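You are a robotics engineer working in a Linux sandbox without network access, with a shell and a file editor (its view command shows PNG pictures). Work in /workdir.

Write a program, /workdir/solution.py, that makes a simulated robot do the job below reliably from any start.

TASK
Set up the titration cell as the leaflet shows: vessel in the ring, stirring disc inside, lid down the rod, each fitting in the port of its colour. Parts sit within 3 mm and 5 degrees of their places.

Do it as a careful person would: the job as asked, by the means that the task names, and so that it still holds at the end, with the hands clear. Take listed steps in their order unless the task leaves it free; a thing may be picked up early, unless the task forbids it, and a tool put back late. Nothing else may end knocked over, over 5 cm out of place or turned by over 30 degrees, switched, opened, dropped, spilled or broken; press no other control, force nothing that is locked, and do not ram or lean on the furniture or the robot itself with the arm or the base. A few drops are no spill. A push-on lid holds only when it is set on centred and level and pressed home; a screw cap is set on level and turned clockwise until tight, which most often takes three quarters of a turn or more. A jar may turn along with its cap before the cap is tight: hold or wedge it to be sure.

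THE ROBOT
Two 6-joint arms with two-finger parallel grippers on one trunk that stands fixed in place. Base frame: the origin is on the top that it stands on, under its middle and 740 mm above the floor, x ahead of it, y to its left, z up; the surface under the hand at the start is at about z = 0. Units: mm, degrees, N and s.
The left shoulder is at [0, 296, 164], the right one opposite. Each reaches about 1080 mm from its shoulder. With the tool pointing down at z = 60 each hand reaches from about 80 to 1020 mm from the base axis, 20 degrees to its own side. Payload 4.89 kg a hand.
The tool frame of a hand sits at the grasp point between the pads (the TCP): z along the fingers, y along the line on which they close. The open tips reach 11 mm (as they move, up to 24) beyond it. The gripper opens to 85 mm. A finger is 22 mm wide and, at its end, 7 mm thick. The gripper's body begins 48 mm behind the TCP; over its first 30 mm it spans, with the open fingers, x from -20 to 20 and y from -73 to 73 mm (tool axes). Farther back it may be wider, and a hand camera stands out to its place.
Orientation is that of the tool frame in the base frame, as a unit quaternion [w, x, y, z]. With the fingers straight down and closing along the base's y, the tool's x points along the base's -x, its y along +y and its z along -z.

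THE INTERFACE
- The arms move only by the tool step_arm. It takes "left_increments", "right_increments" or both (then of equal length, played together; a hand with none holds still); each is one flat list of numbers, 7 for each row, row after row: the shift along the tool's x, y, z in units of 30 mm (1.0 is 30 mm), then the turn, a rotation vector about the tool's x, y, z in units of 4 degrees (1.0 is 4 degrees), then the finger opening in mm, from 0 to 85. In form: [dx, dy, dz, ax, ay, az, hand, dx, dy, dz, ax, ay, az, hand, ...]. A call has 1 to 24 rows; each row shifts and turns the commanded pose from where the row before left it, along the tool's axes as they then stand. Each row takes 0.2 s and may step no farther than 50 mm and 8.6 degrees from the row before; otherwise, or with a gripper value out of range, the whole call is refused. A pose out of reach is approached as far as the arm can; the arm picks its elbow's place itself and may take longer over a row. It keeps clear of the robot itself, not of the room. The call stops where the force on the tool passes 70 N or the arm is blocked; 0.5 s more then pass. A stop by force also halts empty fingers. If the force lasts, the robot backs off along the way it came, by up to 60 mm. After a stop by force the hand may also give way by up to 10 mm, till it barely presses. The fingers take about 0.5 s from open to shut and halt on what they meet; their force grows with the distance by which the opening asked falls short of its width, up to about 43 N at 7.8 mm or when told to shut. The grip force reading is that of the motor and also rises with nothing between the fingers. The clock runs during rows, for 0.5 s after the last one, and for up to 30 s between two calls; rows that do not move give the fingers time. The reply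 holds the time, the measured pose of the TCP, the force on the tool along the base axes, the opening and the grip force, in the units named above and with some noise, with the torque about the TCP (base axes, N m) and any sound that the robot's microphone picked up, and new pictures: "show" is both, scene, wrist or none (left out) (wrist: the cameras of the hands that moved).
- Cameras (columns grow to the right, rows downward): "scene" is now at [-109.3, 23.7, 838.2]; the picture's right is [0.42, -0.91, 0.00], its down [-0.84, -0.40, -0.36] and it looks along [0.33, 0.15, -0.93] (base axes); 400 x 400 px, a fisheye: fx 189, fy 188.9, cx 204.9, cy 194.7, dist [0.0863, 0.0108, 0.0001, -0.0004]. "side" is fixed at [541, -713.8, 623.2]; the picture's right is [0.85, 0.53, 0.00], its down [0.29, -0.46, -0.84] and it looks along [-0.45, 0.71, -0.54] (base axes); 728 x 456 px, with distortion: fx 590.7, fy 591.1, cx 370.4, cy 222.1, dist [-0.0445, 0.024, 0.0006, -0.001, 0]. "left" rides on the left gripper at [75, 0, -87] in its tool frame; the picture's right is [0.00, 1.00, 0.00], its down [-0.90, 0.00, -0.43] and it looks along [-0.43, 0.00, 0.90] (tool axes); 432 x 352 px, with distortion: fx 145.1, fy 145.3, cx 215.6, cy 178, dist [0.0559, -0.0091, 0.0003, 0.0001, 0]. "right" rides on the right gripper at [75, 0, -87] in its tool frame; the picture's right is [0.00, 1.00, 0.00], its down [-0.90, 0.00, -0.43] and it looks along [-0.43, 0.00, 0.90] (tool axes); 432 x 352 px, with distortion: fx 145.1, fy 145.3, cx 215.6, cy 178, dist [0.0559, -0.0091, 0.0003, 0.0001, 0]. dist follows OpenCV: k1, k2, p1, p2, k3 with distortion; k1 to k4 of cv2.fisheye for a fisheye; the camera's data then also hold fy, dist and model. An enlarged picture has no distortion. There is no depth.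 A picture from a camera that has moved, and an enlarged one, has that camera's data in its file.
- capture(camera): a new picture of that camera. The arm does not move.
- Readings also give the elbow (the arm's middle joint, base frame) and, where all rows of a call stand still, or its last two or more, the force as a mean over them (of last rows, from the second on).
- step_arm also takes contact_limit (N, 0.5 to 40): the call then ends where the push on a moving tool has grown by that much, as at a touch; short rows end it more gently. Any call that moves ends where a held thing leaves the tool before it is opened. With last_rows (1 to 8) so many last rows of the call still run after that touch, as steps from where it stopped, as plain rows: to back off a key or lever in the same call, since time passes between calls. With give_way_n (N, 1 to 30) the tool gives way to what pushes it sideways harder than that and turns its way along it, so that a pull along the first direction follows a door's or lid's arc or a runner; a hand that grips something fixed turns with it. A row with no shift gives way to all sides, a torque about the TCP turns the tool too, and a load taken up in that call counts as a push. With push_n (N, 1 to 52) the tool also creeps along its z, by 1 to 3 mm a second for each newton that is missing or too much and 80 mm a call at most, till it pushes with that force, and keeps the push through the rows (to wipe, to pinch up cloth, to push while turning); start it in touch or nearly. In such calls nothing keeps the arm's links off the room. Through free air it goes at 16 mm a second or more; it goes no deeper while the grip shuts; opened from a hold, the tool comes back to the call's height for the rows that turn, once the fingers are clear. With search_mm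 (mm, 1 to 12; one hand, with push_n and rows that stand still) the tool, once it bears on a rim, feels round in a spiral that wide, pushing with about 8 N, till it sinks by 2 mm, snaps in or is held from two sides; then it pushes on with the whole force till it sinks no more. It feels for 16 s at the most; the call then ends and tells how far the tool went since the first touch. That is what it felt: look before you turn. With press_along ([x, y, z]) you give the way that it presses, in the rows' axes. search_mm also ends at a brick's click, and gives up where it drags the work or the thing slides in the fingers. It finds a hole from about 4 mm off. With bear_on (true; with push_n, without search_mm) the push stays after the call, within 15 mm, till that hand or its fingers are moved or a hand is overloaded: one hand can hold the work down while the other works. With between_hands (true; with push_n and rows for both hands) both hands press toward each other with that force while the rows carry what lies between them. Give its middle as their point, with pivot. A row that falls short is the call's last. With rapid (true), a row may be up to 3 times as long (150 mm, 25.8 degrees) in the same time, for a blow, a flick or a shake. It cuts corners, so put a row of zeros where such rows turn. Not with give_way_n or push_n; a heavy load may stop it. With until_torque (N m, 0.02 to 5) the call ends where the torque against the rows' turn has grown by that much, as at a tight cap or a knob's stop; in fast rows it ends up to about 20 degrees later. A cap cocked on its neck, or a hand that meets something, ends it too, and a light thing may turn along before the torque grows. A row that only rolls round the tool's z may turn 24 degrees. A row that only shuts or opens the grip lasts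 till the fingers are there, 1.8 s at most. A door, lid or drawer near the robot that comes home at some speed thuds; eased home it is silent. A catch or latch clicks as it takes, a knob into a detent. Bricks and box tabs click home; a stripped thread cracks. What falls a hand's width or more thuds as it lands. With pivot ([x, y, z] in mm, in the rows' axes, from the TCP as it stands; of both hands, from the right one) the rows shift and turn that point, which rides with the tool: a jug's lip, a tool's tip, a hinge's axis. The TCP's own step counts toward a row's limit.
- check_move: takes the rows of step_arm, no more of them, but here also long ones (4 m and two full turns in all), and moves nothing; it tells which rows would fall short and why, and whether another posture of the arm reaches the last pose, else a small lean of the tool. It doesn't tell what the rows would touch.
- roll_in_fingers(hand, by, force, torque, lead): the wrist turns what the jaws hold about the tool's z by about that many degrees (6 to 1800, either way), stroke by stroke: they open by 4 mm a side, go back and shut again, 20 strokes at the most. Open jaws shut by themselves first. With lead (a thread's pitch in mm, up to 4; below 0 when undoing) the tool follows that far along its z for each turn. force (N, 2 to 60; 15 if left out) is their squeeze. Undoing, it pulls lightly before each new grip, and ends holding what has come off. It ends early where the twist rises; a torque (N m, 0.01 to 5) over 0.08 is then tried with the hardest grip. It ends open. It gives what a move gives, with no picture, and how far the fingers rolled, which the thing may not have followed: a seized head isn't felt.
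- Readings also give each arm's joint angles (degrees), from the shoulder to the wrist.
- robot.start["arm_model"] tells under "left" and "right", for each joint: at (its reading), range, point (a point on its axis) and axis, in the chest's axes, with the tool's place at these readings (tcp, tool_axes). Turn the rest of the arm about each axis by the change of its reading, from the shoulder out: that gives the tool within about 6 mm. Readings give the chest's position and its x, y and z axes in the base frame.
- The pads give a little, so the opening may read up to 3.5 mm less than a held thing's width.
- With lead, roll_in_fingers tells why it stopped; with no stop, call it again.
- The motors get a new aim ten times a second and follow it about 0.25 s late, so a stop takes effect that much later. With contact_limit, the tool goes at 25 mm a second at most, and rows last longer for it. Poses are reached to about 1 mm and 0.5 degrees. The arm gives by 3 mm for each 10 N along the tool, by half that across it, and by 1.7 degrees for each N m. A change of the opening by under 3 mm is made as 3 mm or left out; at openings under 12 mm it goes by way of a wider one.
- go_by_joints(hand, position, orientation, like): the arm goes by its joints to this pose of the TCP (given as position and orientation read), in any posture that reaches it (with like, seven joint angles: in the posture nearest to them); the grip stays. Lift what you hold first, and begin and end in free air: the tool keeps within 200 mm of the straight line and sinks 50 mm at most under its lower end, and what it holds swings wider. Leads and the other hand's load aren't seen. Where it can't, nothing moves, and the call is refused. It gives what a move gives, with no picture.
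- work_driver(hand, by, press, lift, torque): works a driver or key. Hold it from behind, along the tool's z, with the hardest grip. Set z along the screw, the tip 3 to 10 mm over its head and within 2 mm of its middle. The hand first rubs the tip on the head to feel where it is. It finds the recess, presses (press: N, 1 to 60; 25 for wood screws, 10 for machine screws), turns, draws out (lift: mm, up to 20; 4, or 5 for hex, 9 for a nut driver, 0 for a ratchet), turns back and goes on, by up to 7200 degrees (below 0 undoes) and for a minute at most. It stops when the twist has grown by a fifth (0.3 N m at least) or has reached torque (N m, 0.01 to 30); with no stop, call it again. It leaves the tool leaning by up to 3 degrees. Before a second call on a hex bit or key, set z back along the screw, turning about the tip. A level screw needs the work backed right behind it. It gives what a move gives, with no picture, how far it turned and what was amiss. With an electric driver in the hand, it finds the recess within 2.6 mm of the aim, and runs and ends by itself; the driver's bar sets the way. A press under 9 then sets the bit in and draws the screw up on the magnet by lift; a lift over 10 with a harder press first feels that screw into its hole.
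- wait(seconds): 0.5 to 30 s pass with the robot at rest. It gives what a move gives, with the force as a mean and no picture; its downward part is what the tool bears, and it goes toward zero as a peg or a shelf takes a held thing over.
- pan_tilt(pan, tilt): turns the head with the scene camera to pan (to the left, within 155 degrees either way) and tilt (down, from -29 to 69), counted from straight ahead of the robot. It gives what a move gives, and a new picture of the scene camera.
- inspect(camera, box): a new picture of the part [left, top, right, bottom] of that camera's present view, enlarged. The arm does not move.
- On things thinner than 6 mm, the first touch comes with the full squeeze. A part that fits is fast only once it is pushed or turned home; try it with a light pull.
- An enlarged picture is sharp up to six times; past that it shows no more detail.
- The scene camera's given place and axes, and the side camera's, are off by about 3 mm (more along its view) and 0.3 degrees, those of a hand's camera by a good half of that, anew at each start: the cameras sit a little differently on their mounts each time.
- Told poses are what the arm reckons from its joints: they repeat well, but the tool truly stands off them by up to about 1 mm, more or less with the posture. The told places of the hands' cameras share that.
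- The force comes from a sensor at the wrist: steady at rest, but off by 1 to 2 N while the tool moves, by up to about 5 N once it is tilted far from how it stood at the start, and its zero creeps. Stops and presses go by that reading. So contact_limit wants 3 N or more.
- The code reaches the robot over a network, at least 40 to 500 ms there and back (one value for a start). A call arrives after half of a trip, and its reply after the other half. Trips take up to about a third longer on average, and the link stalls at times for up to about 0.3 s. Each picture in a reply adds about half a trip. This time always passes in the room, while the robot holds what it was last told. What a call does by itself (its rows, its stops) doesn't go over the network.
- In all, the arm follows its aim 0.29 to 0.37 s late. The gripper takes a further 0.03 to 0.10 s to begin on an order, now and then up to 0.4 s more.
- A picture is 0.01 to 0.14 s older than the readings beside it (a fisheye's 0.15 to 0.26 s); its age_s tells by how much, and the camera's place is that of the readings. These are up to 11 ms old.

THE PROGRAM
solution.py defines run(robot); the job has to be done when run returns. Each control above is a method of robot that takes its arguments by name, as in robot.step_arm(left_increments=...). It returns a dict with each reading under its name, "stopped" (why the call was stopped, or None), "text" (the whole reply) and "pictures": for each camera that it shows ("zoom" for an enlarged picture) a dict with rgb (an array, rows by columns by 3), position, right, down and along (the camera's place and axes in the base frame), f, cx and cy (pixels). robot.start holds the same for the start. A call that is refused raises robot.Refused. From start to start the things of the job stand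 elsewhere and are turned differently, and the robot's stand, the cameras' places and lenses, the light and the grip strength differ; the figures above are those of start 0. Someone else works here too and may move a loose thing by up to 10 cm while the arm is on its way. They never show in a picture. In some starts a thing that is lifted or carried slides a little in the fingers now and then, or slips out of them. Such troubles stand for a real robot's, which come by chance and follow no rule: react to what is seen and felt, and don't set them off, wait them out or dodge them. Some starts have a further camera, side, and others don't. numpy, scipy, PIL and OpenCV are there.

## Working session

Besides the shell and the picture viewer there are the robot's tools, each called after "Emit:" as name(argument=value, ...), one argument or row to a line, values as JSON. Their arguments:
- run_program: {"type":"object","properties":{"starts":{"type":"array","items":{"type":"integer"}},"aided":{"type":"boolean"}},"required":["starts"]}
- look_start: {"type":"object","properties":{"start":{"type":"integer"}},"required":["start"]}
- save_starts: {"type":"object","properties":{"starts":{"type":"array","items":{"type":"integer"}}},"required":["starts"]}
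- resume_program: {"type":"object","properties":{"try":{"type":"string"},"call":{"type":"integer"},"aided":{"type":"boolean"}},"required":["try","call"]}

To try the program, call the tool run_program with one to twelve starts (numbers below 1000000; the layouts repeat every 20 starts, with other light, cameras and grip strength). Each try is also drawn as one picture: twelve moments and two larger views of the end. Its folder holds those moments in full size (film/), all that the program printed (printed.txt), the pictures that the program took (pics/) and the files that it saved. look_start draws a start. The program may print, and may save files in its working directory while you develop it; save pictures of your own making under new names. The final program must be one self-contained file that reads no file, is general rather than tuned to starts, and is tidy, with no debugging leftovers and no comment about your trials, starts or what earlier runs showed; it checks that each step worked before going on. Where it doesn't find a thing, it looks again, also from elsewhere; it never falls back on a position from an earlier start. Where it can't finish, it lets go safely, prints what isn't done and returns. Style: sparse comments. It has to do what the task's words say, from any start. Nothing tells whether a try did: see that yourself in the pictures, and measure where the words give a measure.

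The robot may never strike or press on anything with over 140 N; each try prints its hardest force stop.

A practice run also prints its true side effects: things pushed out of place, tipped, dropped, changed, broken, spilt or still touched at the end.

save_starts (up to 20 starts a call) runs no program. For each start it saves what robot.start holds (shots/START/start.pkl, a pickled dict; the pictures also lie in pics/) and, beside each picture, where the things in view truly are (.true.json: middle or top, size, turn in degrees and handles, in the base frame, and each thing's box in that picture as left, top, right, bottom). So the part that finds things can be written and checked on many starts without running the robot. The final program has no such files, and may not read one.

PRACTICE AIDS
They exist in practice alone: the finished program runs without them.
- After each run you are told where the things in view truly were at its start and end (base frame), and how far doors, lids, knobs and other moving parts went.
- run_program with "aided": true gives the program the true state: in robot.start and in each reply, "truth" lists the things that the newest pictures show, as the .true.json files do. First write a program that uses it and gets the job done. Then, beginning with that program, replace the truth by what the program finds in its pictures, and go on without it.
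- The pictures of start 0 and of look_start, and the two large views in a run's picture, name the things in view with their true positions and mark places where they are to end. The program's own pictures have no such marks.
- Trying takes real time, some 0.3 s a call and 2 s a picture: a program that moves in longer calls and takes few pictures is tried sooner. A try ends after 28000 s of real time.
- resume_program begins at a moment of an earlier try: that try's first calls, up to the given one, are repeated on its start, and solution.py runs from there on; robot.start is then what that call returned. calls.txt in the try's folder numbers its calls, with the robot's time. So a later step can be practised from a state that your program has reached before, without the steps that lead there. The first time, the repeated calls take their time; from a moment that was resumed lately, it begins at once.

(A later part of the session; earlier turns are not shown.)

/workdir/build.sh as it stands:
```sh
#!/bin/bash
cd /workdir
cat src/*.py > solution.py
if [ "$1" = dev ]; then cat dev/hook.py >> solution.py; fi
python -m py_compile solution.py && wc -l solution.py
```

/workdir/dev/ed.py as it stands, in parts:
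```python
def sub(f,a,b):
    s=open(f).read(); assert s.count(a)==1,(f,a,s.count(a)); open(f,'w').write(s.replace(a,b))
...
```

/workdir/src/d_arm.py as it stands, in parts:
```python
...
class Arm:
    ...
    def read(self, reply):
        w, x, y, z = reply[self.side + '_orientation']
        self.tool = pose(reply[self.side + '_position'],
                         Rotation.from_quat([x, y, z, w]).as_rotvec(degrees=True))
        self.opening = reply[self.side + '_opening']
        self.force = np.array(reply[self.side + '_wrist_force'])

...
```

```bash
cd /workdir && sed -n 331,700p src/e_job.py
```

```text
        for across, margin in ((0.3, 0.05 if part is LID else 0.12), (3, 0.15)):
            slid, value = fit(part.shaded, T, views, (across, 0, 4, 0, tilt, turn), frame)
            if value > max(best + margin, SEEN):
                best, arm.held = value, inv(arm.tool) @ slid
        return views

    def offset_from_seat(self, arm, part):
        """Where the part is seen, relative to its seat; None if it is not seen there."""
        own = part.shape.shifted(part.seat[:3, 3])
        back, aside = (75, 22) if part is DISC else (55, 60)
        roll = np.clip(arm.roll_at(arm.aim), -120, 120)
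        views = self.find_cell(arm, roll, back, aside, own.walls)
        if part is DISC:
            return disc_in(self.cell @ VESSEL.seat, DISC.shape, views)
        seat = self.cell @ part.seat
        others = self.cell_shape().shifted(-part.seat[:3, 3]).walls
        shape = (part.socketed if part in FITTINGS else part.shape).behind(others)
        T, value = best_fit(shape, [seat, seat @ rise(9)], views, (2, 2, 4, 2, 2, 2))
        return inv(seat) @ T if value > SEEN and T[2, 3] > seat[2, 3] - 3 else None

    # ---------------------------------------------------------- planning

    def obstacles(self, without, near=None):
        clouds = [apply(self.cell, np.vstack([STAND_BASE, STAND.skin]))] + self.blocked
        for part in PARTS:
            seen = self.sightings.get(part, [])[:1]
            homes = [self.homes[part]] if part in self.homes else seen
            clouds += [apply(T, RACK_BELOW) for T in homes if in_rack(part, T)]
            if part not in without:
                places = [self.cell @ part.seat] if part in self.seated else seen
                clouds += [apply(T, part.shape.skin) for T in places]
        points = np.vstack(clouds)
        return points if near is None else points[norm(points - near, axis=1) < 280]

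    def strain(self, arm, tool):
        """A cost for an awkward posture; infinite for one that the arm cannot take."""
        roll, tilt = abs(arm.roll_at(tool)), angle_between(tool[:3, 2], -UP)
        ahead, _, height = wrist = apply(tool, WRIST)
        cramp = np.interp(height, (272, 317, 442), (252, 228, 195)) - norm(arm.wrist_offset(tool))
        crowd = norm(arm.crowding(wrist))
        if (roll > ROLL_LIMIT or tilt > 52 or arm.swing_at(tool) > arm.swing_limit
                or cramp > 25 or crowd > 45 or (ahead > FAR and height < HIGH - 30)):
            return np.inf
        overhang = max(0, ahead - max(tool[0, 3], FAR - 50))
        return roll / 100 + tilt / 40 + max(0, cramp + 5) / 4 + crowd / 15 + overhang / 30

    def easiest(self, arm, options, opening, points):
        """Of the options (a cost and a list of poses), the poses that suit the hand best."""
        ranked = []
        for cost, tools in options:
            room = min(clearance(T, opening, points) for T in tools)
            cost += max(self.strain(arm, T) for T in tools) + max(0, 12 - room)
            if room > 1 and np.isfinite(cost):
                ranked.append((cost, tools))
        for _, tools in sorted(ranked, key=lambda option: option[0]):
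            if arm.reaches(self.above(arm, tools[0]), *tools):
                return tools
        raise Trouble('there is no room for the hand')

    def seat_pose(self, part, held, turn):
        """The tool's pose with the part at its seat, or as near as the finger tips allow."""
        tool = self.cell @ part.seat @ rise(part.drop) @ spin(turn) @ inv(held)
        floor = LID_TOP + 1 if part in FITTINGS else 0
        return rise(max(0, floor - lowest_of_hand(tool, part.width))) @ tool

    def seat_turn(self, arm, part, held):
        """The turn about the seat's axis that suits the hand best, or None if none will do."""
        points = self.obstacles([part, VESSEL, LID], apply(self.cell, part.seat[:3, 3]))
        opening, options = part.width + part.slack, []
        for turn in [0] if part is LID else range(0, 360, 15):
            tool = self.seat_pose(part, held, turn)
            room = min(clearance(rise(up) @ tool, opening, points) for up in (0, 20))
            cost = self.strain(arm, tool) + max(0, 8 - room)
            if room > 0.5 and np.isfinite(cost):
                options.append((cost, turn, tool))
        for _, turn, tool in sorted(options):
            if arm.reaches(rise(part.entry + 20) @ tool, tool):
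                return turn

    def plan_grasp(self, arm, part, tray):
        """The tool's pose for taking the part, or None if there is no room."""
        T = self.sightings[part][0]
        skin = apply(T, part.shape.skin)
        points = np.vstack([self.obstacles([part], T[:3, 3]), skin])
        floor = T[2, 3] if in_rack(part, T) else max(skin[:, 2].min(), 0)
        options = []
        for held, cost in ways_to_hold(part, tilt_of(T)):
            tool = T @ inv(held)
            if np.isinf(self.strain(arm, tool)):
                continue
            tool = kept_off(tool, (part.width, part.gape), floor, tray)
            tool = tool @ pose((0, (inv(tool) @ T)[1, 3], 0))
            held = inv(tool) @ T
            bite = part.bite(held)
            room = min(clearance(tool @ rise(-back), part.gape, points) for back in (0, 20, 40))
            if bite > 3 and room > 1:
                cost += self.strain(arm, tool) + 0.8 * max(0, 7 - bite) + max(0, 7 - room)
                options.append((cost + 12 * askew(part, held), tool))
        for _, tool in sorted(options, key=lambda option: option[0])[:120]:
            before = tool @ rise(-STANDOFF)
            held = inv(tool) @ T
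            if part is DISC or askew(part, held) or self.seat_turn(arm, part, held) is not None:
                if arm.reaches(self.above(arm, before), before, tool):
                    return tool

    def plan_tipping(self, arm):
        """A hold on the seated vessel that lets the camera look in, and a lift to tip it freely."""
        seat = self.cell @ VESSEL.seat
        points = self.obstacles([VESSEL], seat[:3, 3])
        options = []
        for turn, lift in itertools.product(range(0, 360, 15), (32, 52, 72)):
            hold = VESSEL.hold(turn, 25)
            tools = [seat @ hold @ rise(-back) for back in (STANDOFF, 20, 0)]
            tipped = [rise(lift) @ seat @ tipping(way, STEEPEST) @ hold for way in circle(1, 0, 8)]
            room = min([clearance(T, VESSEL.gape, points) for T in tools]
                       + [clearance(T, VESSEL.width, points) for T in tipped])
            cost = max(self.strain(arm, T) for T in tools + tipped) + lift / 40
            if room > 5 and np.isfinite(cost):
                options.append((cost, lift, tools, tipped))
        for _, lift, tools, tipped in sorted(options, key=lambda option: option[0]):
            if arm.reaches(self.above(arm, tools[0]), *tools, *tipped):
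                return tools[-1], lift
        raise Trouble('there is no way to tip the vessel')

    # ---------------------------------------------------------- handling

    def pick(self, part):
        arm, views = self.locate(part)
        T = self.sightings[part][0]
        tray = on_tray(T[:3, 3], 60, 3, views)
        if part is ELECTRODE:   # its own blue passes for the tray's
            tray = tray[distances(tray, apply(T, part.shape.skin)) > 6]
        tool = self.plan_grasp(arm, part, tray)
        if tool is None:
            return self.draw_out(arm, part, T, tray)
        shape, held = visible_shape(part, T), inv(tool) @ T
        arm.grip = part.gape
        self.approach(arm, tool @ rise(-STANDOFF))
        view = arm.view(shape, T)
        if fit(shape, T, [view], (1.5, 1.5, 1, 2, 2, 1))[1] < 0.8 * SEEN:
            raise Trouble('it has been moved')
        T = fit(shape, T, views + [view], (1, 1, 1, 0, 0, 0))[0]
        if arm.go(T @ inv(held), 4, TOUCH):
            tips = [(0, y * (part.gape / 2 + 4), finger_reach(part.gape)) for y in (-1, 1)]
            arm.go(arm.tool @ rise(-1.5), touch=TOUCH)
            if part.bite(inv(arm.tool) @ T) < 3:
                self.blocked.append(apply(arm.tool, tips))
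                arm.go(arm.aim @ rise(-STANDOFF), 10)
                raise Trouble('a finger met something')
        self.sightings[part] = []
        arm.take(part, T)
        self.sightings[part], self.blocked = [T], []
        self.homes.setdefault(part, T)
        arm.go(rise(part.entry + 8 if in_rack(part, T) else 25) @ arm.aim, 10)

    def draw_out(self, arm, part, T, tray):
        """Drags a small part that leaves the fingers no room into the open, under their tips."""
        if part in (VESSEL, LID) or in_rack(part, T):
            raise Trouble('there is no way to take hold of it')
        spots = apply(T, [part.head] if part is DISC else [part.head, -8 * UP])
        points = self.obstacles([part], spots[0])
        shunned = np.vstack([points, tray]) if spots[0, 2] < TRAY_TOP + 3 else points
        ways = circle(45, 0, 24)
        way = ways[distances(spots[0] + ways, shunned).argmax()]
        tools = [pose(spot) @ spin(turn) @ pitch(180 + lean) @ rise(-finger_reach(0))
                 for spot in spots for turn in range(0, 360, 15) for lean in (0, 15, -15, 30, -30)]
        options = [(0, [rise(STANDOFF) @ tool, tool, pose(way) @ tool]) for tool in tools]
        over, tool, _ = self.easiest(arm, options, 0, points)
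        arm.grip = 0.0
        self.approach(arm, over)
        arm.go(tool, 3, TOUCH)
        pressed = rise(-1.5) @ arm.tool
        arm.go(pressed, touch=15)
        arm.go(pose(way) @ pressed, 4, 15)
        self.sightings[part] = [pose(way / 2) @ T]

    def set_down(self, arm, goal):
        """Lowers the hand to about the goal, till it or its load bears, and lets go."""
        part = arm.part
        self.approach(arm, rise(12) @ goal)
        arm.go(rise(-10) @ goal, 2, TOUCH)
        arm.go(rise(0.5) @ arm.tool)
        self.sightings[part] = [arm.tool @ arm.held]
        arm.release(part.gape)
        arm.go(arm.aim @ rise(-STANDOFF), 10)

    def free_spot(self, arm):
        """A bare place on the tray that the hand reaches with its fingers upright."""
        home = self.homes[VESSEL][:3, 3]
        views = self.survey(arm, arm.sign * (home[1] - np.array([120, 0])))
        spots, points = on_tray(home, 200, 10, views, margin=28), self.obstacles([arm.part])
        arm.mind(points)
        if not len(spots):   # the load may block the view
            return np.r_[home[:2], TRAY_TOP]
        room = distances(spots[:, :2], points[:, :2])
        away = norm(spots[:, :2] - arm.foot, axis=1)
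        return spots[np.argmax(np.minimum(room, 80) - 3 * np.abs(away - np.clip(away, 265, 740)))]

    def lay_flat(self, arm):
        """Lays a part that is held askew on the tray, so that it can be taken afresh."""
        part, spot = arm.part, self.free_spot(arm)
        options = []
        for heading in range(0, 360, 15):
            tool = spin(heading) @ DOWN @ pitch(-np.clip(off_flat(part, arm.held), -42, 42))
            tool = pose((*spot[:2] - apply(tool @ arm.held, part.head)[:2], 0)) @ tool
            tool = rise(spot[2] - arm.lowest(tool)) @ tool
            retake = min(self.strain(arm, tool @ arm.held @ part.hold(turn, lean))
                         for turn in range(0, 360, 15) for lean in (45, -45))
            options.append((min(retake, 20), [rise(up) @ tool for up in (50, 25, 0)]))
        self.set_down(arm, self.easiest(arm, options, part.gape, self.obstacles([part], spot))[-1])

    def lower(self, arm, part, goal):
        """Lowers the part until it bears; tells how far it stayed above its seat."""
        if part is DISC:
            arm.go(goal, 2, TOUCH)
        elif arm.go(rise(1.5) @ goal, 2, 14):
            if part is PLUG:
                arm.press(25)
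        elif not arm.go(rise(-7) @ goal, 1, 4):
            raise Trouble('its seat is not under it')
        return arm.tool[2, 3] - goal[2, 3]

    def insert(self, arm, part):
        self.travel(arm, arm.upright(arm.aim[:3, 3], np.clip(arm.roll_at(arm.aim), -150, 150)))
        self.sight_load(arm)
        if askew(part, arm.held):
            return self.lay_flat(arm)
        turn = self.seat_turn(arm, part, arm.held)
        roll = 0 if turn is None else arm.roll_at(self.seat_pose(part, arm.held, turn))
        self.find_cell(arm, np.clip(roll, -135, 135))
        turn = self.seat_turn(arm, part, arm.held)
        if turn is None:
            self.put_back(arm)
            raise Trouble('it could not be brought to its seat as it was held')
        goal = self.seat_pose(part, arm.held, turn)
        hover = rise(part.entry - part.drop + 7)
        self.approach(arm, hover @ goal)
        self.sight_load(arm)
        shape = self.cell_shape()
        view = arm.view(shape, self.cell)
        if view.shows(shape, self.cell):
            if fit(shape, self.cell, [view], (1.5, 1.5, 0, 0, 0, 1))[1] < 0.7 * SEEN:
                raise Trouble('the stand has been moved')
            self.cell = fit(shape, self.cell, [view], (0.6, 0.6, 0, 0, 0, 0.3))[0]
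        goal = self.seat_pose(part, arm.held, turn)
        arm.go(hover @ goal, 2, TOUCH)
        self.seat_load(arm, goal)

    def seat_load(self, arm, goal):
        """Lowers the load into its seat, feeling for it if need be, and lets go."""
        part = arm.part
        near_enough = {DISC: 10, LID: 4, PLUG: 10}.get(part, 7)
        searches = [] if part is DISC else [0, 4]
        while self.lower(arm, part, goal) > near_enough:
            if not searches and part is PLUG:
                break   # lifted again, a wedged plug would take the lid along
            if not searches:
                raise Trouble('it does not go into its seat')
            arm.press(8, searches.pop(0))
            goal[:2, 3] = arm.tool[:2, 3]
        self.ceiling = max(self.ceiling, part.seat[2, 3] + part.top + 15)
        arm.release(part.width + part.slack)
        if part is DISC:
            self.shed_disc(arm)
            self.disc_inside = True
        arm.go(arm.aim @ rise(-35), 8)

    def shed_disc(self, arm):
        """Draws the fingers in from the vessel's wall, and feels that the disc has left them."""
        for _ in range(4):
            arm.set_grip(15)
            if arm.opening < 18:
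                return
            arm.go(rise(7) @ arm.aim, 4)
            arm.set_grip(DISC.width + DISC.slack)

    def centre_disc(self, arm):
        """Lifts the vessel, coaxes the disc to the middle of its floor, and sets it back."""
        tool, lift = self.plan_tipping(arm)
        arm.grip = VESSEL.gape
        self.approach(arm, tool @ rise(-STANDOFF))
        if arm.go(tool, 4, TOUCH):
            raise Trouble('a finger met the vessel')
        arm.take(VESSEL, self.cell @ VESSEL.seat)
        self.seated.remove(VESSEL)
        arm.go(rise(lift) @ arm.aim, 10)
        self.coax_disc(arm)
        goal = self.cell @ VESSEL.seat @ inv(arm.held)
        arm.go(rise(VESSEL.entry + 7) @ goal, 4, TOUCH)
        self.seat_load(arm, goal)

    def coax_disc(self, arm):
        """Tips the vessel in short pulses, each steeper or flatter as the last slide tells."""
        angle, last = 15, None
        for count in range(40):
            views = self.sight_load(arm)
            offset = disc_in(arm.tool @ arm.held, DISC.shaded, views)
            if offset is None:
                # Standing on its edge, it topples when it is made to run against the wall.
                arm.rock(tipping(spin(137 * count)[:3, 0], STEEPEST), dwell=3)
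                angle, last = 15, None
                continue
            place = offset[:2, 3]
            if norm(place) < 1:
                return
            slide = 2 if last is None else np.clip((last - place) @ unit(last), 0, 5)
            angle = np.clip(angle + min(0.85 * norm(place), 3) - slide, 10, STEEPEST)
            arm.rock(tipping((*-place, 0), angle))
            last = place

    def put_back(self, arm):
        self.set_down(arm, self.sightings[arm.part][0] @ inv(arm.held))

    def press_home(self, arm, part, height):
        """Presses on the top of a fitting with the shut fingers."""
        top = apply(self.cell @ part.seat, (part.top + finger_reach(0)) * UP)
        options = [(0, [arm.upright(top, roll)]) for roll in range(-150, 151, 15)]
        tool = self.easiest(arm, options, 0, self.obstacles([part, VESSEL, LID], top))[0]
        arm.grip = 0.0
        self.approach(arm, rise(height + 8) @ tool)
        arm.go(rise(-5) @ tool, 2, TOUCH)
        arm.press(45 if part is PLUG else 20)
        arm.go(rise(30) @ arm.aim, 10)
        arm.set_grip(60)

    def confirm(self, arm, part, offset):
        """Whether the part is in its seat; a fitting that stands proud is pressed home."""
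        centred = norm(offset[:2, 3]) < 3.5 and tilt_of(offset) < 6
        if centred and part in FITTINGS and (part is PLUG or offset[2, 3] > 2):
            self.press_home(arm, part, offset[2, 3])
            offset = self.offset_from_seat(arm, part)
            if offset is None or offset[2, 3] > 3:
                raise Trouble('it does not go home')
        self.sightings[part] = [self.cell @ part.seat @ offset]
        return centred and offset[2, 3] < 3

    def settle_disc(self, arm, offset):
        """The disc falls the last of its way and may bounce aside; then it is brought back."""
        if offset is None or norm(offset[:2, 3]) > 2:
            self.coaxings += 1
            if self.coaxings <= 3:
                return self.centre_disc(arm)
            self.faults.append('centring the stirring disc')
        self.seated.append(DISC)

    def advance(self, arm, part):
        """Does whichever stage is due for this part."""
        if arm.part:
            return self.insert(arm, part)
        offset = self.offset_from_seat(arm, part) if part in self.homes else None
        if part is DISC and (offset is not None or self.disc_inside):
            self.settle_disc(arm, offset)
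        elif offset is not None and self.confirm(arm, part, offset):
            self.seated.append(part)
        else:
            self.disc_inside = False
            self.pick(part)

    def assemble(self):
        for arm in (self.left, self.right):
            arm.go(rise(max(0, HIGH - arm.aim[2, 3])) @ arm.aim)
        self.use(self.left)
        stages = dict.fromkeys(PARTS, 0)
        while len(self.seated) < len(PARTS) and max(stages.values()) < 20:
            part = PARTS[len(self.seated)]
            stages[part] += 1
            try:
                self.advance(self.active, part)
            except (Trouble, self.refused) as trouble:
                print(f'{part.name}: {trouble}')
```

```bash
cd /workdir && sed -n 700,720p src/e_job.py; cat src/a_head.py src/b_shapes.py
```

```text
                print(f'{part.name}: {trouble}')
                stages[part] += 7 * isinstance(trouble, Lost)

    def withdraw(self, arm):
        if arm.part:
            self.put_back(arm)
        self.park(arm)


def run(robot):
    job = Job(robot)
    for stage in (job.assemble, lambda: job.withdraw(job.left), lambda: job.withdraw(job.right)):
        try:
            stage()
        except (Trouble, robot.Refused) as trouble:
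            print(trouble)
    missing = job.faults + [part.name for part in PARTS if part not in job.seated]
    print('Not done: ' + ', '.join(missing) if missing else 'The cell is set up.')
"""Sets up the titration cell: vessel, stirring disc, lid and the four fittings.

Things are found by matching outlines and colours of simple models in the hand
cameras' pictures. Poses are 4 x 4 matrices in the base frame; mm and degrees.
"""
import itertools

import cv2
import numpy as np
from numpy.linalg import inv, norm
from scipy.spatial.transform import Rotation

UP = np.array([0.0, 0.0, 1.0])


class Trouble(Exception):
    """A step did not go as planned; it may be tried again."""


class Lost(Trouble):
    """A search of the whole table did not turn the thing up."""


# ---------------------------------------------------------------- geometry

def pose(place=(0, 0, 0), turn=(0, 0, 0)):
    T = np.eye(4)
    T[:3, :3] = Rotation.from_rotvec(np.array(turn, float), degrees=True).as_matrix()
    T[:3, 3] = place
    return T


def turn_of(T):
    return Rotation.from_matrix(T[:3, :3]).as_rotvec(degrees=True)


def spin(angle):
    return pose(turn=(0, 0, angle))


def pitch(angle):
    return pose(turn=(0, angle, 0))


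def rise(height):
    return pose((0, 0, height))


def apply(T, points):
    return np.asarray(points, float) @ T[:3, :3].T + T[:3, 3]


def unit(v):
    return v / np.maximum(norm(v, axis=-1, keepdims=True), 1e-9)


def distances(points, others):
    """From each point to the nearest of the others."""
    return norm(points[:, None] - others, axis=2).min(1)


def angle_between(a, b):
    return np.degrees(np.arctan2(norm(np.cross(a, b)), np.dot(a, b)))


def tilt_of(T):
    return angle_between(T[:3, 2], UP)


def heading_of(T):
    return np.degrees(np.arctan2(T[1, 0] - T[0, 1], T[0, 0] + T[1, 1]))


def wrap(angle):
    return (angle + 180) % 360 - 180


def grid(xs, ys, z):
    x, y = np.meshgrid(xs, ys)
    return np.dstack([x, y, np.full(x.shape, z)])


def circle(radius, z, count, x=0.0, y=0.0):
    a = (np.arange(count) + 0.5) * 2 * np.pi / count
    return np.c_[x + radius * np.cos(a), y + radius * np.sin(a), np.full(count, z)]


# ------------------------------------------------------------------ models

class Shape:
    """A thing made of upright cylinders (x, y, radius, bottom, top), in its own frame.

    rings are the circles (x, y, radius, z) that show as edges, paint lists
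    (colour, points, weight), and hiders are other things' cylinders that stand in the way.
    A hollow thing has a mouth (radius, z) through which its inside shows.
    """

    def __init__(self, walls, rings, paint, middle, hiders=(), mouth=None):
        self.walls, self.rings, self.paint = list(walls), list(rings), list(paint)
        self.middle, self.hiders, self.mouth = np.array(middle, float), list(hiders), mouth
        loops = [circle(r, z, int(12 + 1.5 * r), x, y) for x, y, r, z in self.rings]
        self.edges = np.vstack(loops)
        self.tangents = np.vstack([unit(np.cross(UP, loop - loop.mean(0))) for loop in loops])
        self.skin = np.vstack([circle(r, z, int(8 + r), x, y) for x, y, r, z0, z1 in self.walls
                               for z in np.linspace(z0, z1, 2 + int((z1 - z0) / 6))])

    def behind(self, hiders):
        hiders = self.hiders + list(hiders)
        return Shape(self.walls, self.rings, self.paint, self.middle, hiders, self.mouth)

    def shifted(self, by):
        dx, dy, dz = by
        return Shape([(x + dx, y + dy, r, z0 + dz, z1 + dz) for x, y, r, z0, z1 in self.walls],
                     [(x + dx, y + dy, r, z + dz) for x, y, r, z in self.rings],
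                     [(colour, np.add(spots, by), weight) for colour, spots, weight in self.paint],
                     self.middle + by)

    def outline(self, eye):
        """Points and tangents of the edges that can be seen from the eye."""
        points, tangents = [self.edges], [self.tangents]
        for x, y, r, z0, z1 in self.walls:
            away = np.hypot(eye[0] - x, eye[1] - y)
            if away > 1.2 * r and z1 - z0 > 5:
                z = np.linspace(z0 + 1.5, z1 - 1.5, 2 + int((z1 - z0) / 4))
                for side in (-1, 1):
                    a = np.arctan2(eye[1] - y, eye[0] - x) + side * np.arccos(r / away)
                    points.append(np.outer(z, UP) + (x + r * np.cos(a), y + r * np.sin(a), 0))
                    tangents.append(np.tile(UP, (len(z), 1)))
        points, tangents = np.vstack(points), np.vstack(tangents)
        keep = ~self.hides(points, eye)
        return points[keep], tangents[keep]

    def hides(self, points, eye):
        hidden = np.zeros(len(points), bool)
        way = eye - points
        flat = (way[:, :2] ** 2).sum(1) + 1e-9
        for x, y, r, z0, z1 in self.walls + self.hiders:
            a, b = ((z - points[:, 2]) / (way[:, 2] + 1e-9) for z in (z0 + 0.2, z1 - 0.2))
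            first, last = np.maximum(np.minimum(a, b), 0), np.minimum(np.maximum(a, b), 1)
            start = points[:, :2] - (x, y)
            t = np.clip(-(start * way[:, :2]).sum(1) / flat, first, last)
            hidden |= (first < last) & (norm(start + t[:, None] * way[:, :2], axis=1) < r - 0.2)
        if self.mouth and eye[2] > self.mouth[1]:
            r, z = self.mouth
            outlets = points + way * (z - points[:, 2:]) / way[:, 2:]
            hidden &= norm([points[:, :2], outlets[:, :2]], axis=2).max(0) > r + 0.2
        return hidden


def lathe(walls, rings, paint, middle, mouth=None):
    return Shape([(0, 0) + wall for wall in walls], [(0, 0) + ring for ring in rings], paint,
                 (0, 0, middle), mouth=mouth)


def fitting(colour, walls, rings, painted):
    radius = walls[0][0]
    inner = np.vstack([circle(0.7 * radius, z, 6) for z in painted])
    outer = circle(2.2 * radius, painted[0], 12)
    return lathe(walls, rings, [(colour, inner, 1.4), (colour, outer, -1)], walls[0][2] / 2)


def finger_reach(opening):
    """How far the finger tips reach beyond the TCP."""
    return 24 - 57 * (1 - np.sqrt(1 - (opening / 114 - 0.1) ** 2))


def hand_boxes(opening):
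    """Boxes (low corner, high corner) around the hand in its tool frame; the camera's last."""
    h, tip = opening / 2, finger_reach(opening)
    finger = [((-11, h, tip - 38), (11, h + 8, tip)),
              ((-13.5, h + 5, tip - 42), (13.5, h + 14, tip - 18)),
              ((-14, h, tip - 56), (14, min(h + 32, 73), tip - 42)),
              ((-20, min(h, 12), -48), (20, min(h + 45, 73), tip - 56))]
    both = [box for a, b in finger for box in ((a, b), ((a[0], -b[1], a[2]), (b[0], -a[1], b[2])))]
    body = [((-20, -73, -78), (20, 73, -48)), ((-42, -62, -280), (42, 62, -78))]
    return np.array(both + body + [((38, -25, -112), (98, 25, -68))], float)


class Part:
    """A part with the way to hold it and its seat in the stand's frame.

    It is pinched across its width at a height on its axis, with the tips overlap beyond
    that point, and let go by opening slack wider. It travels entry from the mouth of
    its seat to the seat, the last drop of that on its own.
    """

    def __init__(self, name, shape, width, pinch, overlap, seat, entry, slack=8, drop=0):
        self.name, self.shape, self.seat = name, shape, pose(seat)
        self.width, self.pinch, self.overlap = width, pinch, overlap
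        self.entry, self.slack, self.drop = entry, slack, drop
        self.gape = min(85, width + 14 + width // 5)
        self.top, self.head = shape.edges[:, 2].max(), np.mean(shape.walls[0][3:]) * UP
        self.socketed = shape.behind([(0, 0, 40, -70, 0)])
        self.shaded = Shape(shape.walls, shape.rings, [], shape.middle, mouth=shape.mouth)
        ends = [wall[3:] for wall in shape.walls if abs(2 * wall[2] - width) < 2.5]
        self.waist = np.outer(np.arange(np.min(ends), np.max(ends), 0.5), UP)

    def hold(self, turn, lean):
        """The tool's pose in the part's frame."""
        return (rise(self.pinch) @ spin(turn) @ pitch(180 + lean)
                @ rise(self.overlap - finger_reach(self.width)))

    def bite(self, held):
        """The length along which the pads bear on it."""
        x, _, z = apply(held, self.waist).T
        return 0.5 * np.sum((np.abs(x) < 10.5) & (np.abs(z - finger_reach(self.width) + 19) < 17.5))


# The stand's frame lies on the table under the ring's middle, with y towards the rod.
ROD, ROD_TOP, STAND_TOP, RIM_TOP, LID_TOP = 66.0, 160.0, 46.0, 126.0, 138.0
RACK_TOP, TRAY_TOP = 74.0, 8.0
PORTS = {'red': (-12.5, -12.5), 'yellow': (12.5, -12.5),
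         'blue': (-12.5, 12.5), 'green': (12.5, 12.5)}

STAND = Shape(
    walls=[(0, 0, 38, STAND_TOP, 61), (0, ROD, 5, STAND_TOP, ROD_TOP - 1.5)],
    rings=[(0, 0, 38, 61), (0, 0, 38, STAND_TOP), (0, 0, 32.7, 61),
           (0, ROD, 3.5, ROD_TOP), (0, ROD, 5, STAND_TOP)],
    paint=[('teal', circle(35.3, 61, 16), 0.9), ('teal', circle(47, 50, 12), -0.7),
           ('light', [(x, y, STAND_TOP) for x in (-38, -22, 22, 38) for y in (58, 74)], 0.8),
           ('light', [(x, y, STAND_TOP) for x in (-38, -22, 22, 38) for y in (-68, -80)], -0.8)],
    middle=(0, 0, 61))
STAND_BASE = np.array([(x, y, z) for x in range(-50, 51, 10) for y in range(-56, 85, 10)
                       for z in (10, 22, 34, STAND_TOP) if z == STAND_TOP or abs(x) == 50
                       or y in (-56, 84)])

VESSEL = Part('vessel', lathe(
    [(30, 0.5, 80)], [(30, 80), (27, 79), (30, 0.5), (26.85, 4)],
    [('glass', np.vstack([circle(12, 70, 6), circle(26, 78, 16), circle(20, 30, 8)]), 1.4),
     ('glass', circle(44, 70, 16), -0.7)], 45, mouth=(27, 80)),
    width=60, pinch=63, overlap=16, seat=(0, 0, STAND_TOP), entry=15, slack=22)
GRADUATION = np.vstack([circle(30, z, 36) for z in (25, 37, 49)])
DISC = Part('stirring disc', lathe(
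    [(11, 1, 9), (10, 0, 10)], [(10, 10), (11, 9), (11, 6), (11, 4), (11, 1), (10, 0)],
    [('light', np.vstack([circle(6, 10, 6), circle(6, 0, 6)]), 3.5),
     ('light', circle(19, 5, 12), -3.5)], 5),
    width=22, pinch=5, overlap=6, seat=(0, 0, 50), entry=RIM_TOP - 50, slack=3.5, drop=56)
LID = Part('lid', Shape(
    [(0, 0, 35, -12, -0.3), (0, ROD, 12, -12, 7.7), (0, 0, 26, -19, -15)],
    [xy + (r, 0) for xy in PORTS.values() for r in (10.87, 6.4)]
    + [(0, 0, 35, -0.3), (0, ROD, 12, 7.7), (0, ROD, 5.45, 7.7)],
    [(colour, circle(8.6, 0, 8, *xy), 0.3) for colour, xy in PORTS.items()],
    (0, 0, -6)).shifted((0, -ROD, 0)),
    width=24, pinch=-2, overlap=9, seat=(0, ROD, LID_TOP), entry=34)
PLUG = Part('septum plug', fitting(
    'red', [(7.8, 0, 17.8), (5, -13, 0)],
    [(7.8, 0), (7.5, 17.8), (4.1, 18.1), (5, -13)], (16, 11, 6)),
    width=16, pinch=11, overlap=8, seat=PORTS['red'] + (LID_TOP,), entry=14)
TIP = Part('dosing tip', fitting(
    'yellow', [(6.9, 0, 31.5), (2.9, 31.5, 35.4), (5, -16, 0), (1.9, -56.5, -17)],
    [(6.9, 0.7), (6.9, 31.5), (2.9, 35.4), (5, -16), (1.9, -56.5)], (28, 19, 10)),
    width=14, pinch=21, overlap=9, seat=PORTS['yellow'] + (LID_TOP,), entry=58)
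ELECTRODE = Part('platinum electrode', fitting(
    'blue', [(7.5, 0, 44), (4, 44, 50), (4.7, -57, 0)],
    [(7.5, 0), (7.5, 44), (3.7, 49.6), (4.7, -57)], (40, 24, 8)),
    width=15, pinch=34, overlap=10, seat=PORTS['blue'] + (LID_TOP,), entry=61)
TUBE = Part('drying tube', fitting(
    'green', [(8.3, 58, 69.5), (8, 0, 58), (5, -14.5, 0)],
    [(8, 0), (8, 11.3), (8.3, 58), (8.3, 69.5), (6.5, 71.6), (5, -14.5)], (70, 63, 5)),
    width=17, pinch=58, overlap=12, seat=PORTS['green'] + (LID_TOP,), entry=16)
FITTINGS = [PLUG, TIP, ELECTRODE, TUBE]
PARTS = [VESSEL, DISC, LID] + FITTINGS
```

```bash
cd /workdir && cat dev/hook.py dev/shift.py mkshift.sh dev/kick.py dev/ed.py dev/dl.sh
```

```text
# ---- development logging (not part of the final program)
import pickle as _pickle, sys as _sys, time as _time, traceback as _tb
np.set_printoptions(precision=1, suppress=True, linewidth=170)
_LOG = {'views': [], 'fits': []}
_STATE = {'truth': {}, 'time': 0, 'n': 0, 'calls': 0}
def _vec(T): return np.r_[T[:3, 3], turn_of(T)]
_print, _TXT = print, open('log.txt', 'w')
def _say(*a): _print(f"[{_STATE['calls']:3d} {_STATE['time']:5.0f}]", *a, file=_TXT, flush=True)
def print(*a): _print(*a); _print(*a, file=_TXT, flush=True)
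_view_init = View.__init__
def _init(self, picture, arm):
    _view_init(self, picture, arm)
    self.raw = picture['rgb']; self.n = len(_LOG['views'])
    _LOG['views'].append(dict(picture={k: v for k, v in picture.items() if k != 'rgb'}, png=cv2.imencode('.png', picture['rgb'])[1],
        correction=arm.correction, white=arm.white, tool=arm.tool, opening=arm.opening, part=arm.part and arm.part.name, held=arm.held,
        side=arm.side, caller=[f.name for f in _tb.extract_stack()[-6:-1]], call=_STATE['calls']))
View.__init__ = _init
_fit = fit
def fit(shape, T, views, spread, frame=None):
    F, g = _fit(shape, T, views, spread, frame)
    who = _sys._getframe(1)
    while who.f_code.co_name.startswith('<') or who.f_code.co_name in ('best_fit', 'fit_standing', 'fit_loose'): who = who.f_back
    name = who.f_code.co_name
    _LOG['fits'].append(dict(who=name, shape=(shape.walls, shape.rings, shape.paint, shape.middle, shape.hiders, shape.mouth), T0=T, T=F, g=g, spread=spread, frame=frame,
        views=[v.n for v in views], cameras=[v.camera for v in views], load=[bool(v.load and v.load[0] is shape) for v in views]))
    d = inv(frame) @ F @ inv(T) @ frame if frame is not None else None
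    if name == 'sight_load' and who.f_back.f_code.co_name == 'coax_disc': pass
    elif name not in ('scan', 'cell_guesses', 'calibrate', 'offset_from_seat', 'disc_in', '_disc_in', 'fit_disc', 'fit_fallen') and not (name == 'locate' and shape is DISC.shaded):
        _say(f"  fit#{len(_LOG['fits'])-1} {name} v{[v.n for v in views]} g{g:.2f}", 'at', F[:3, 3], f'tilt {tilt_of(F):.1f} hd {heading_of(F):.1f}', 'moved',
             _vec(d) if d is not None else apply(F, shape.middle) - apply(T, shape.middle))
    return F, g
def _wrap(cls, name, show):
    old = getattr(cls, name)
    def new(self, *a, **k):
        t = _time.process_time()
        r = old(self, *a, **k)
        s = show(self, r, *a, **k)
        if s is not None: _say(name, s, f'({_time.process_time()-t:.1f}s)')
        return r
    setattr(cls, name, new)
_wrap(Job, 'calibrate', lambda s, r, arm: f'{arm.side} {_vec(arm.correction).round(2).tolist()} cell {_vec(s.cell)}')
_wrap(Job, 'scan', lambda s, r, part, views, fallen: f'{part.name} {fallen} ' + ' '.join(f"{T[:3,3]} g{([f['g'] for f in _LOG['fits'] if f['T'] is T]+[0])[0]:.2f}" for T in r))
_wrap(Job, 'locate', lambda s, r, part: f'{part.name} {_vec(s.sightings[part][0])} g{max(f["g"] for f in _LOG["fits"] if f["views"] == [v.n for v in r[1]]):.2f} #{len(_LOG["fits"])-1}')
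_wrap(Job, 'plan_grasp', lambda s, r, arm, part, tray: 'NONE' if r is None else f'{part.name} bite {part.bite(inv(r) @ s.sightings[part][0])} tool {r[:3,3]} tilt {angle_between(r[:3,2],-UP):.0f} lean {angle_between(r[:3,2],-s.sightings[part][0][:3,2]):.0f} roll {arm.roll_at(r):.0f} swing {arm.swing_at(r):.0f}/{arm.swing_limit:.0f}')
_wrap(Job, 'lower', lambda s, r, arm, part, goal: f'{part.name} left {r:.1f} xy {arm.tool[:2,3]-goal[:2,3]} F {_STATE.get(arm.side)}')
_wrap(Job, 'offset_from_seat', lambda s, r, arm, part: f'{part.name} {None if r is None else _vec(r)} g{max(f["g"] for f in _LOG["fits"][-7:] if f["who"] in ("offset_from_seat", "disc_in")):.2f} #{len(_LOG["fits"])-1}')
_wrap(Arm, 'take', lambda s, r, part, T: f'{part.name} opening {s.opening} held {_vec(s.held)}')
_wrap(Arm, 'play', lambda s, r, rows, **k: f'{r[:70].replace("the force on the tool changed by as much","TOUCH")} {({a: b for a, b in k.items() if a != "press_along"})} at {s.tool[:3,3]} F {_STATE.get(s.side)}' if r else None)
_wrap(Job, 'plan_tipping', lambda s, r, arm: f'lift {r[1]} roll {arm.roll_at(r[0]):.0f} dir {r[0][:3,2]}')
_wrap(Arm, 'rock', lambda s, r, far, dwell=0: f'{norm(turn_of(far)):.1f} dwell {dwell} from {_STATE.get("disc")}')
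_disc_in = disc_in
def disc_in(*a):
    o = _disc_in(*a); _STATE['disc'] = (None if o is None else o[:3, 3], round(max(f['g'] for f in _LOG['fits'][-7:]), 2), len(_LOG['views']) - 1); return o
_wrap(Job, 'coax_disc', lambda s, r, arm: f'{_STATE.get("disc")}')
_wrap(Job, 'easiest', lambda s, r, arm, *a: f'{r[-1][:3,3]} tilt {angle_between(r[-1][:3,2],-UP):.0f} roll {arm.roll_at(r[-1]):.0f}')
_wrap(Job, 'free_spot', lambda s, r, arm: str(r))
_wrap(Arm, 'release', lambda s, r, o: f'{o} -> {s.opening}')
_wrap(Arm, 'reaches', lambda s, r, *p: None if r else _STATE['text'][:200].replace('\n', ' '))
_wrap(Arm, '__init__', lambda s, r, *a: _STATE.setdefault('arms', []).append(s))
class _Spy:
    def __init__(self, robot): self._robot = robot; self.start = robot.start; self.Refused = robot.Refused
    def __getattr__(self, name):
        def call(**k):
            if _STATE['time'] > 1300 + _STATE.setdefault('t0', self.start.get('time', 0)): raise SystemError('dev time limit')
            r = getattr(self._robot, name)(**k)
            _STATE['calls'] += 1; _STATE['time'] = r.get('time', _STATE['time']); _STATE['text'] = r.get('text')
            for side in ('left', 'right'):
                if side + '_wrist_force' in r: _STATE[side] = r[side + '_wrist_force']
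            for line in (r.get('text') or '').split('\n'):
                if line.startswith(('sound', 'heard')): _say('SOUND', line)
                if 'out of reach' in line and name == 'step_arm': _say('SHORT', line[:170])
            t = r.get('truth')
            if t:
                for x in (t['things'] if isinstance(t, dict) else t):
                    c = np.array(x['centre'], float); tag = 'base'
                    for arm in _STATE.get('arms', []):
                        if arm.part and arm.part.name in x['name'] and arm.side + '_position' in r:
                            w, i, j, k_ = r[arm.side + '_orientation']
                            c = Rotation.from_quat([i, j, k_, w]).inv().apply(c - r[arm.side + '_position']); tag = 'HAND'
                        elif arm.part and arm.part.name in x['name']: tag = None
                    if tag is None: continue
                    old = _STATE['truth'].get(x['name'])
                    if old is None or old[2] != tag or norm(old[0] - c) > 1.6 or abs(old[1] - x['tilt']) > 1.5:
                        if old is not None: _say('      truth', x['name'], tag, c, x['yaw'], x['tilt'])
                        _STATE['truth'][x['name']] = (c, x['tilt'], tag)
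            return r
        return call
_run = run
def run(robot):
    try: _run(_Spy(robot))
    except SystemError as e: print(e)
    finally:
        _pickle.dump(_LOG, open('log.pkl', 'wb'))
        print('views', len(_LOG['views']), 'cpu', round(_time.process_time()))

# ---- dev: drags the stand to a chosen place first
_run3 = run
def run(robot):
    t = robot.start['truth']; t = t['things'] if isinstance(t, dict) else t
    s = [x for x in t if 'titration stand' in x['name']][0]
    c = np.array(s['centre'][:2], float)
    target = np.array(min(TARGETS, key=lambda e: norm(c - e[0]))[1], float)
    ring = pose((*c, 0)) @ spin(s['yaw']) @ pose((0, -14.5, 0))
    job = Job(robot); L, R = job.left, job.right
    for arm in (L, R): arm.go(rise(max(0, HIGH - arm.aim[2, 3])) @ arm.aim)
    job.park(R)
    tools = [ring @ rise(47.5 + finger_reach(76)) @ spin(a) @ DOWN for a in (0, 180, 30, 210, -30, 150)]
    move = pose((*(target - c), 0))
    tool = min([T for T in tools if L.reaches(rise(150) @ T, T, move @ T)] or tools, key=lambda T: abs(L.roll_at(T)))
    job.travel(L, tool); L.go(rise(3) @ tool, 10); L.go(tool, 3, 8); L.set_grip(0)
    for step, pace in ((rise(1), 3), (move, 6), (rise(-1), 3)):
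        try: L.go(step @ L.aim, pace)
        except Trouble as e: _print('prelude', e)
    L.set_grip(85); L.go(rise(150) @ L.aim, 20); L.go(pose((330, 100, 330)) @ DOWN)
    r = robot.wait(seconds=0.5)
    class Again:
        Refused = robot.Refused
        start = {**robot.start, **r, 'pictures': {**robot.capture(camera='left')['pictures'], **robot.capture(camera='right')['pictures']}}
        def __getattr__(self, name): return getattr(robot, name)
    _STATE['arms'] = []; _STATE['t0'] = 0
    _run3(Again())
#!/bin/bash
cd /workdir; ./build.sh dev; echo "TARGETS = $1" >> solution.py; cat dev/shift.py >> solution.py; python -m py_compile solution.py
import numpy as np
def show(r, tag):
    t = r['truth']; t = t['things'] if isinstance(t, dict) else t
    print(tag, round(r['time'], 1), r['right_position'], r['right_wrist_force'], (r['stopped'] or '')[:30], [(x['name'][-5:], x['centre'], x['yaw'], x['tilt']) for x in t if x['name'][-4:] in ('disc', 'ssel', ' lid', 'plug')], [l for l in r['text'].split('\n') if l.startswith('heard')])
def run(robot):
    r = robot.capture(camera='right')
    show(robot.wait(seconds=0.5), 'start')
    for rows, limit in PLAN:
        opts = {'contact_limit': limit} if limit else {}
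        show(robot.step_arm(right_increments=[v for d in rows for v in (0, 0, d / 30, 0, 0, 0, 0)], **opts), f'{sum(rows):.1f}')
def sub(f,a,b):
    s=open(f).read(); assert s.count(a)==1,(f,a,s.count(a)); open(f,'w').write(s.replace(a,b))
def between(f,a,b,new):
    s=open(f).read(); assert s.count(a)==1,(f,a); i=s.index(a); j=s.index(b,i+len(a)); open(f,'w').write(s[:i]+new+s[j:])
A,B,C,D,J,H='src/a_head.py','src/b_shapes.py','src/c_vision.py','src/d_arm.py','src/e_job.py','dev/hook.py'
#!/bin/bash
# dl.sh RUN FROM TO: condensed log between call numbers
awk -v a=$2 -v b=$3 '{ if (substr($0,1,1)=="[") n=substr($0,2,4)+0; if (n>=a && n<=b) print }' /workdir/runs/$1/log.txt | grep -v "sight_load\|find_cell\|release\|SOUND\|offset_from_seat .* None\| insert v\|scan [a-z ]* False" | sed -E 's/ \([0-9.]+s\)$//; s/the force on the tool changed by as m[a-z]*/TOUCH/; s/ +/ /g; s/stopped in row [0-9]+ \((right|left) hand\)://' | cut -c1-150
```

```bash
cd /workdir && python - <<'E'
exec(open('dev/ed.py').read())
sub(H,"_STATE = {'truth': {}, 'time': 0, 'n': 0, 'calls': 0}","_STATE = {'truth': {}, 'time': 0, 'n': 0, 'calls': 0, 'text': ''}")
sub(H,"_STATE['text'] = r.get('text')","_STATE['text'] = r.get('text') or ''")
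E
cp -r src src_070; ./build.sh dev; cat dev/sum.py
```

```text
1610 solution.py
"""sum.py RUN...: short account of runs"""
import sys,glob,re
for a in sys.argv[1:]:
  for d in sorted(glob.glob(f'runs/{a}*')):
    print('==',d)
    for l in open((glob.glob(d+'/log.txt') or [d+'/printed.txt'])[0]):
        l=l.rstrip()
        if not l.startswith('[') or 'SOUND' in l: print('  !!',l[:200])
        elif any(w in l for w in (' offset_from_seat ',' lower ',' coax_disc ',' plan_tipping ')): print('  ',re.sub(r' \(\d.*s\)$','',l)[:150])
```

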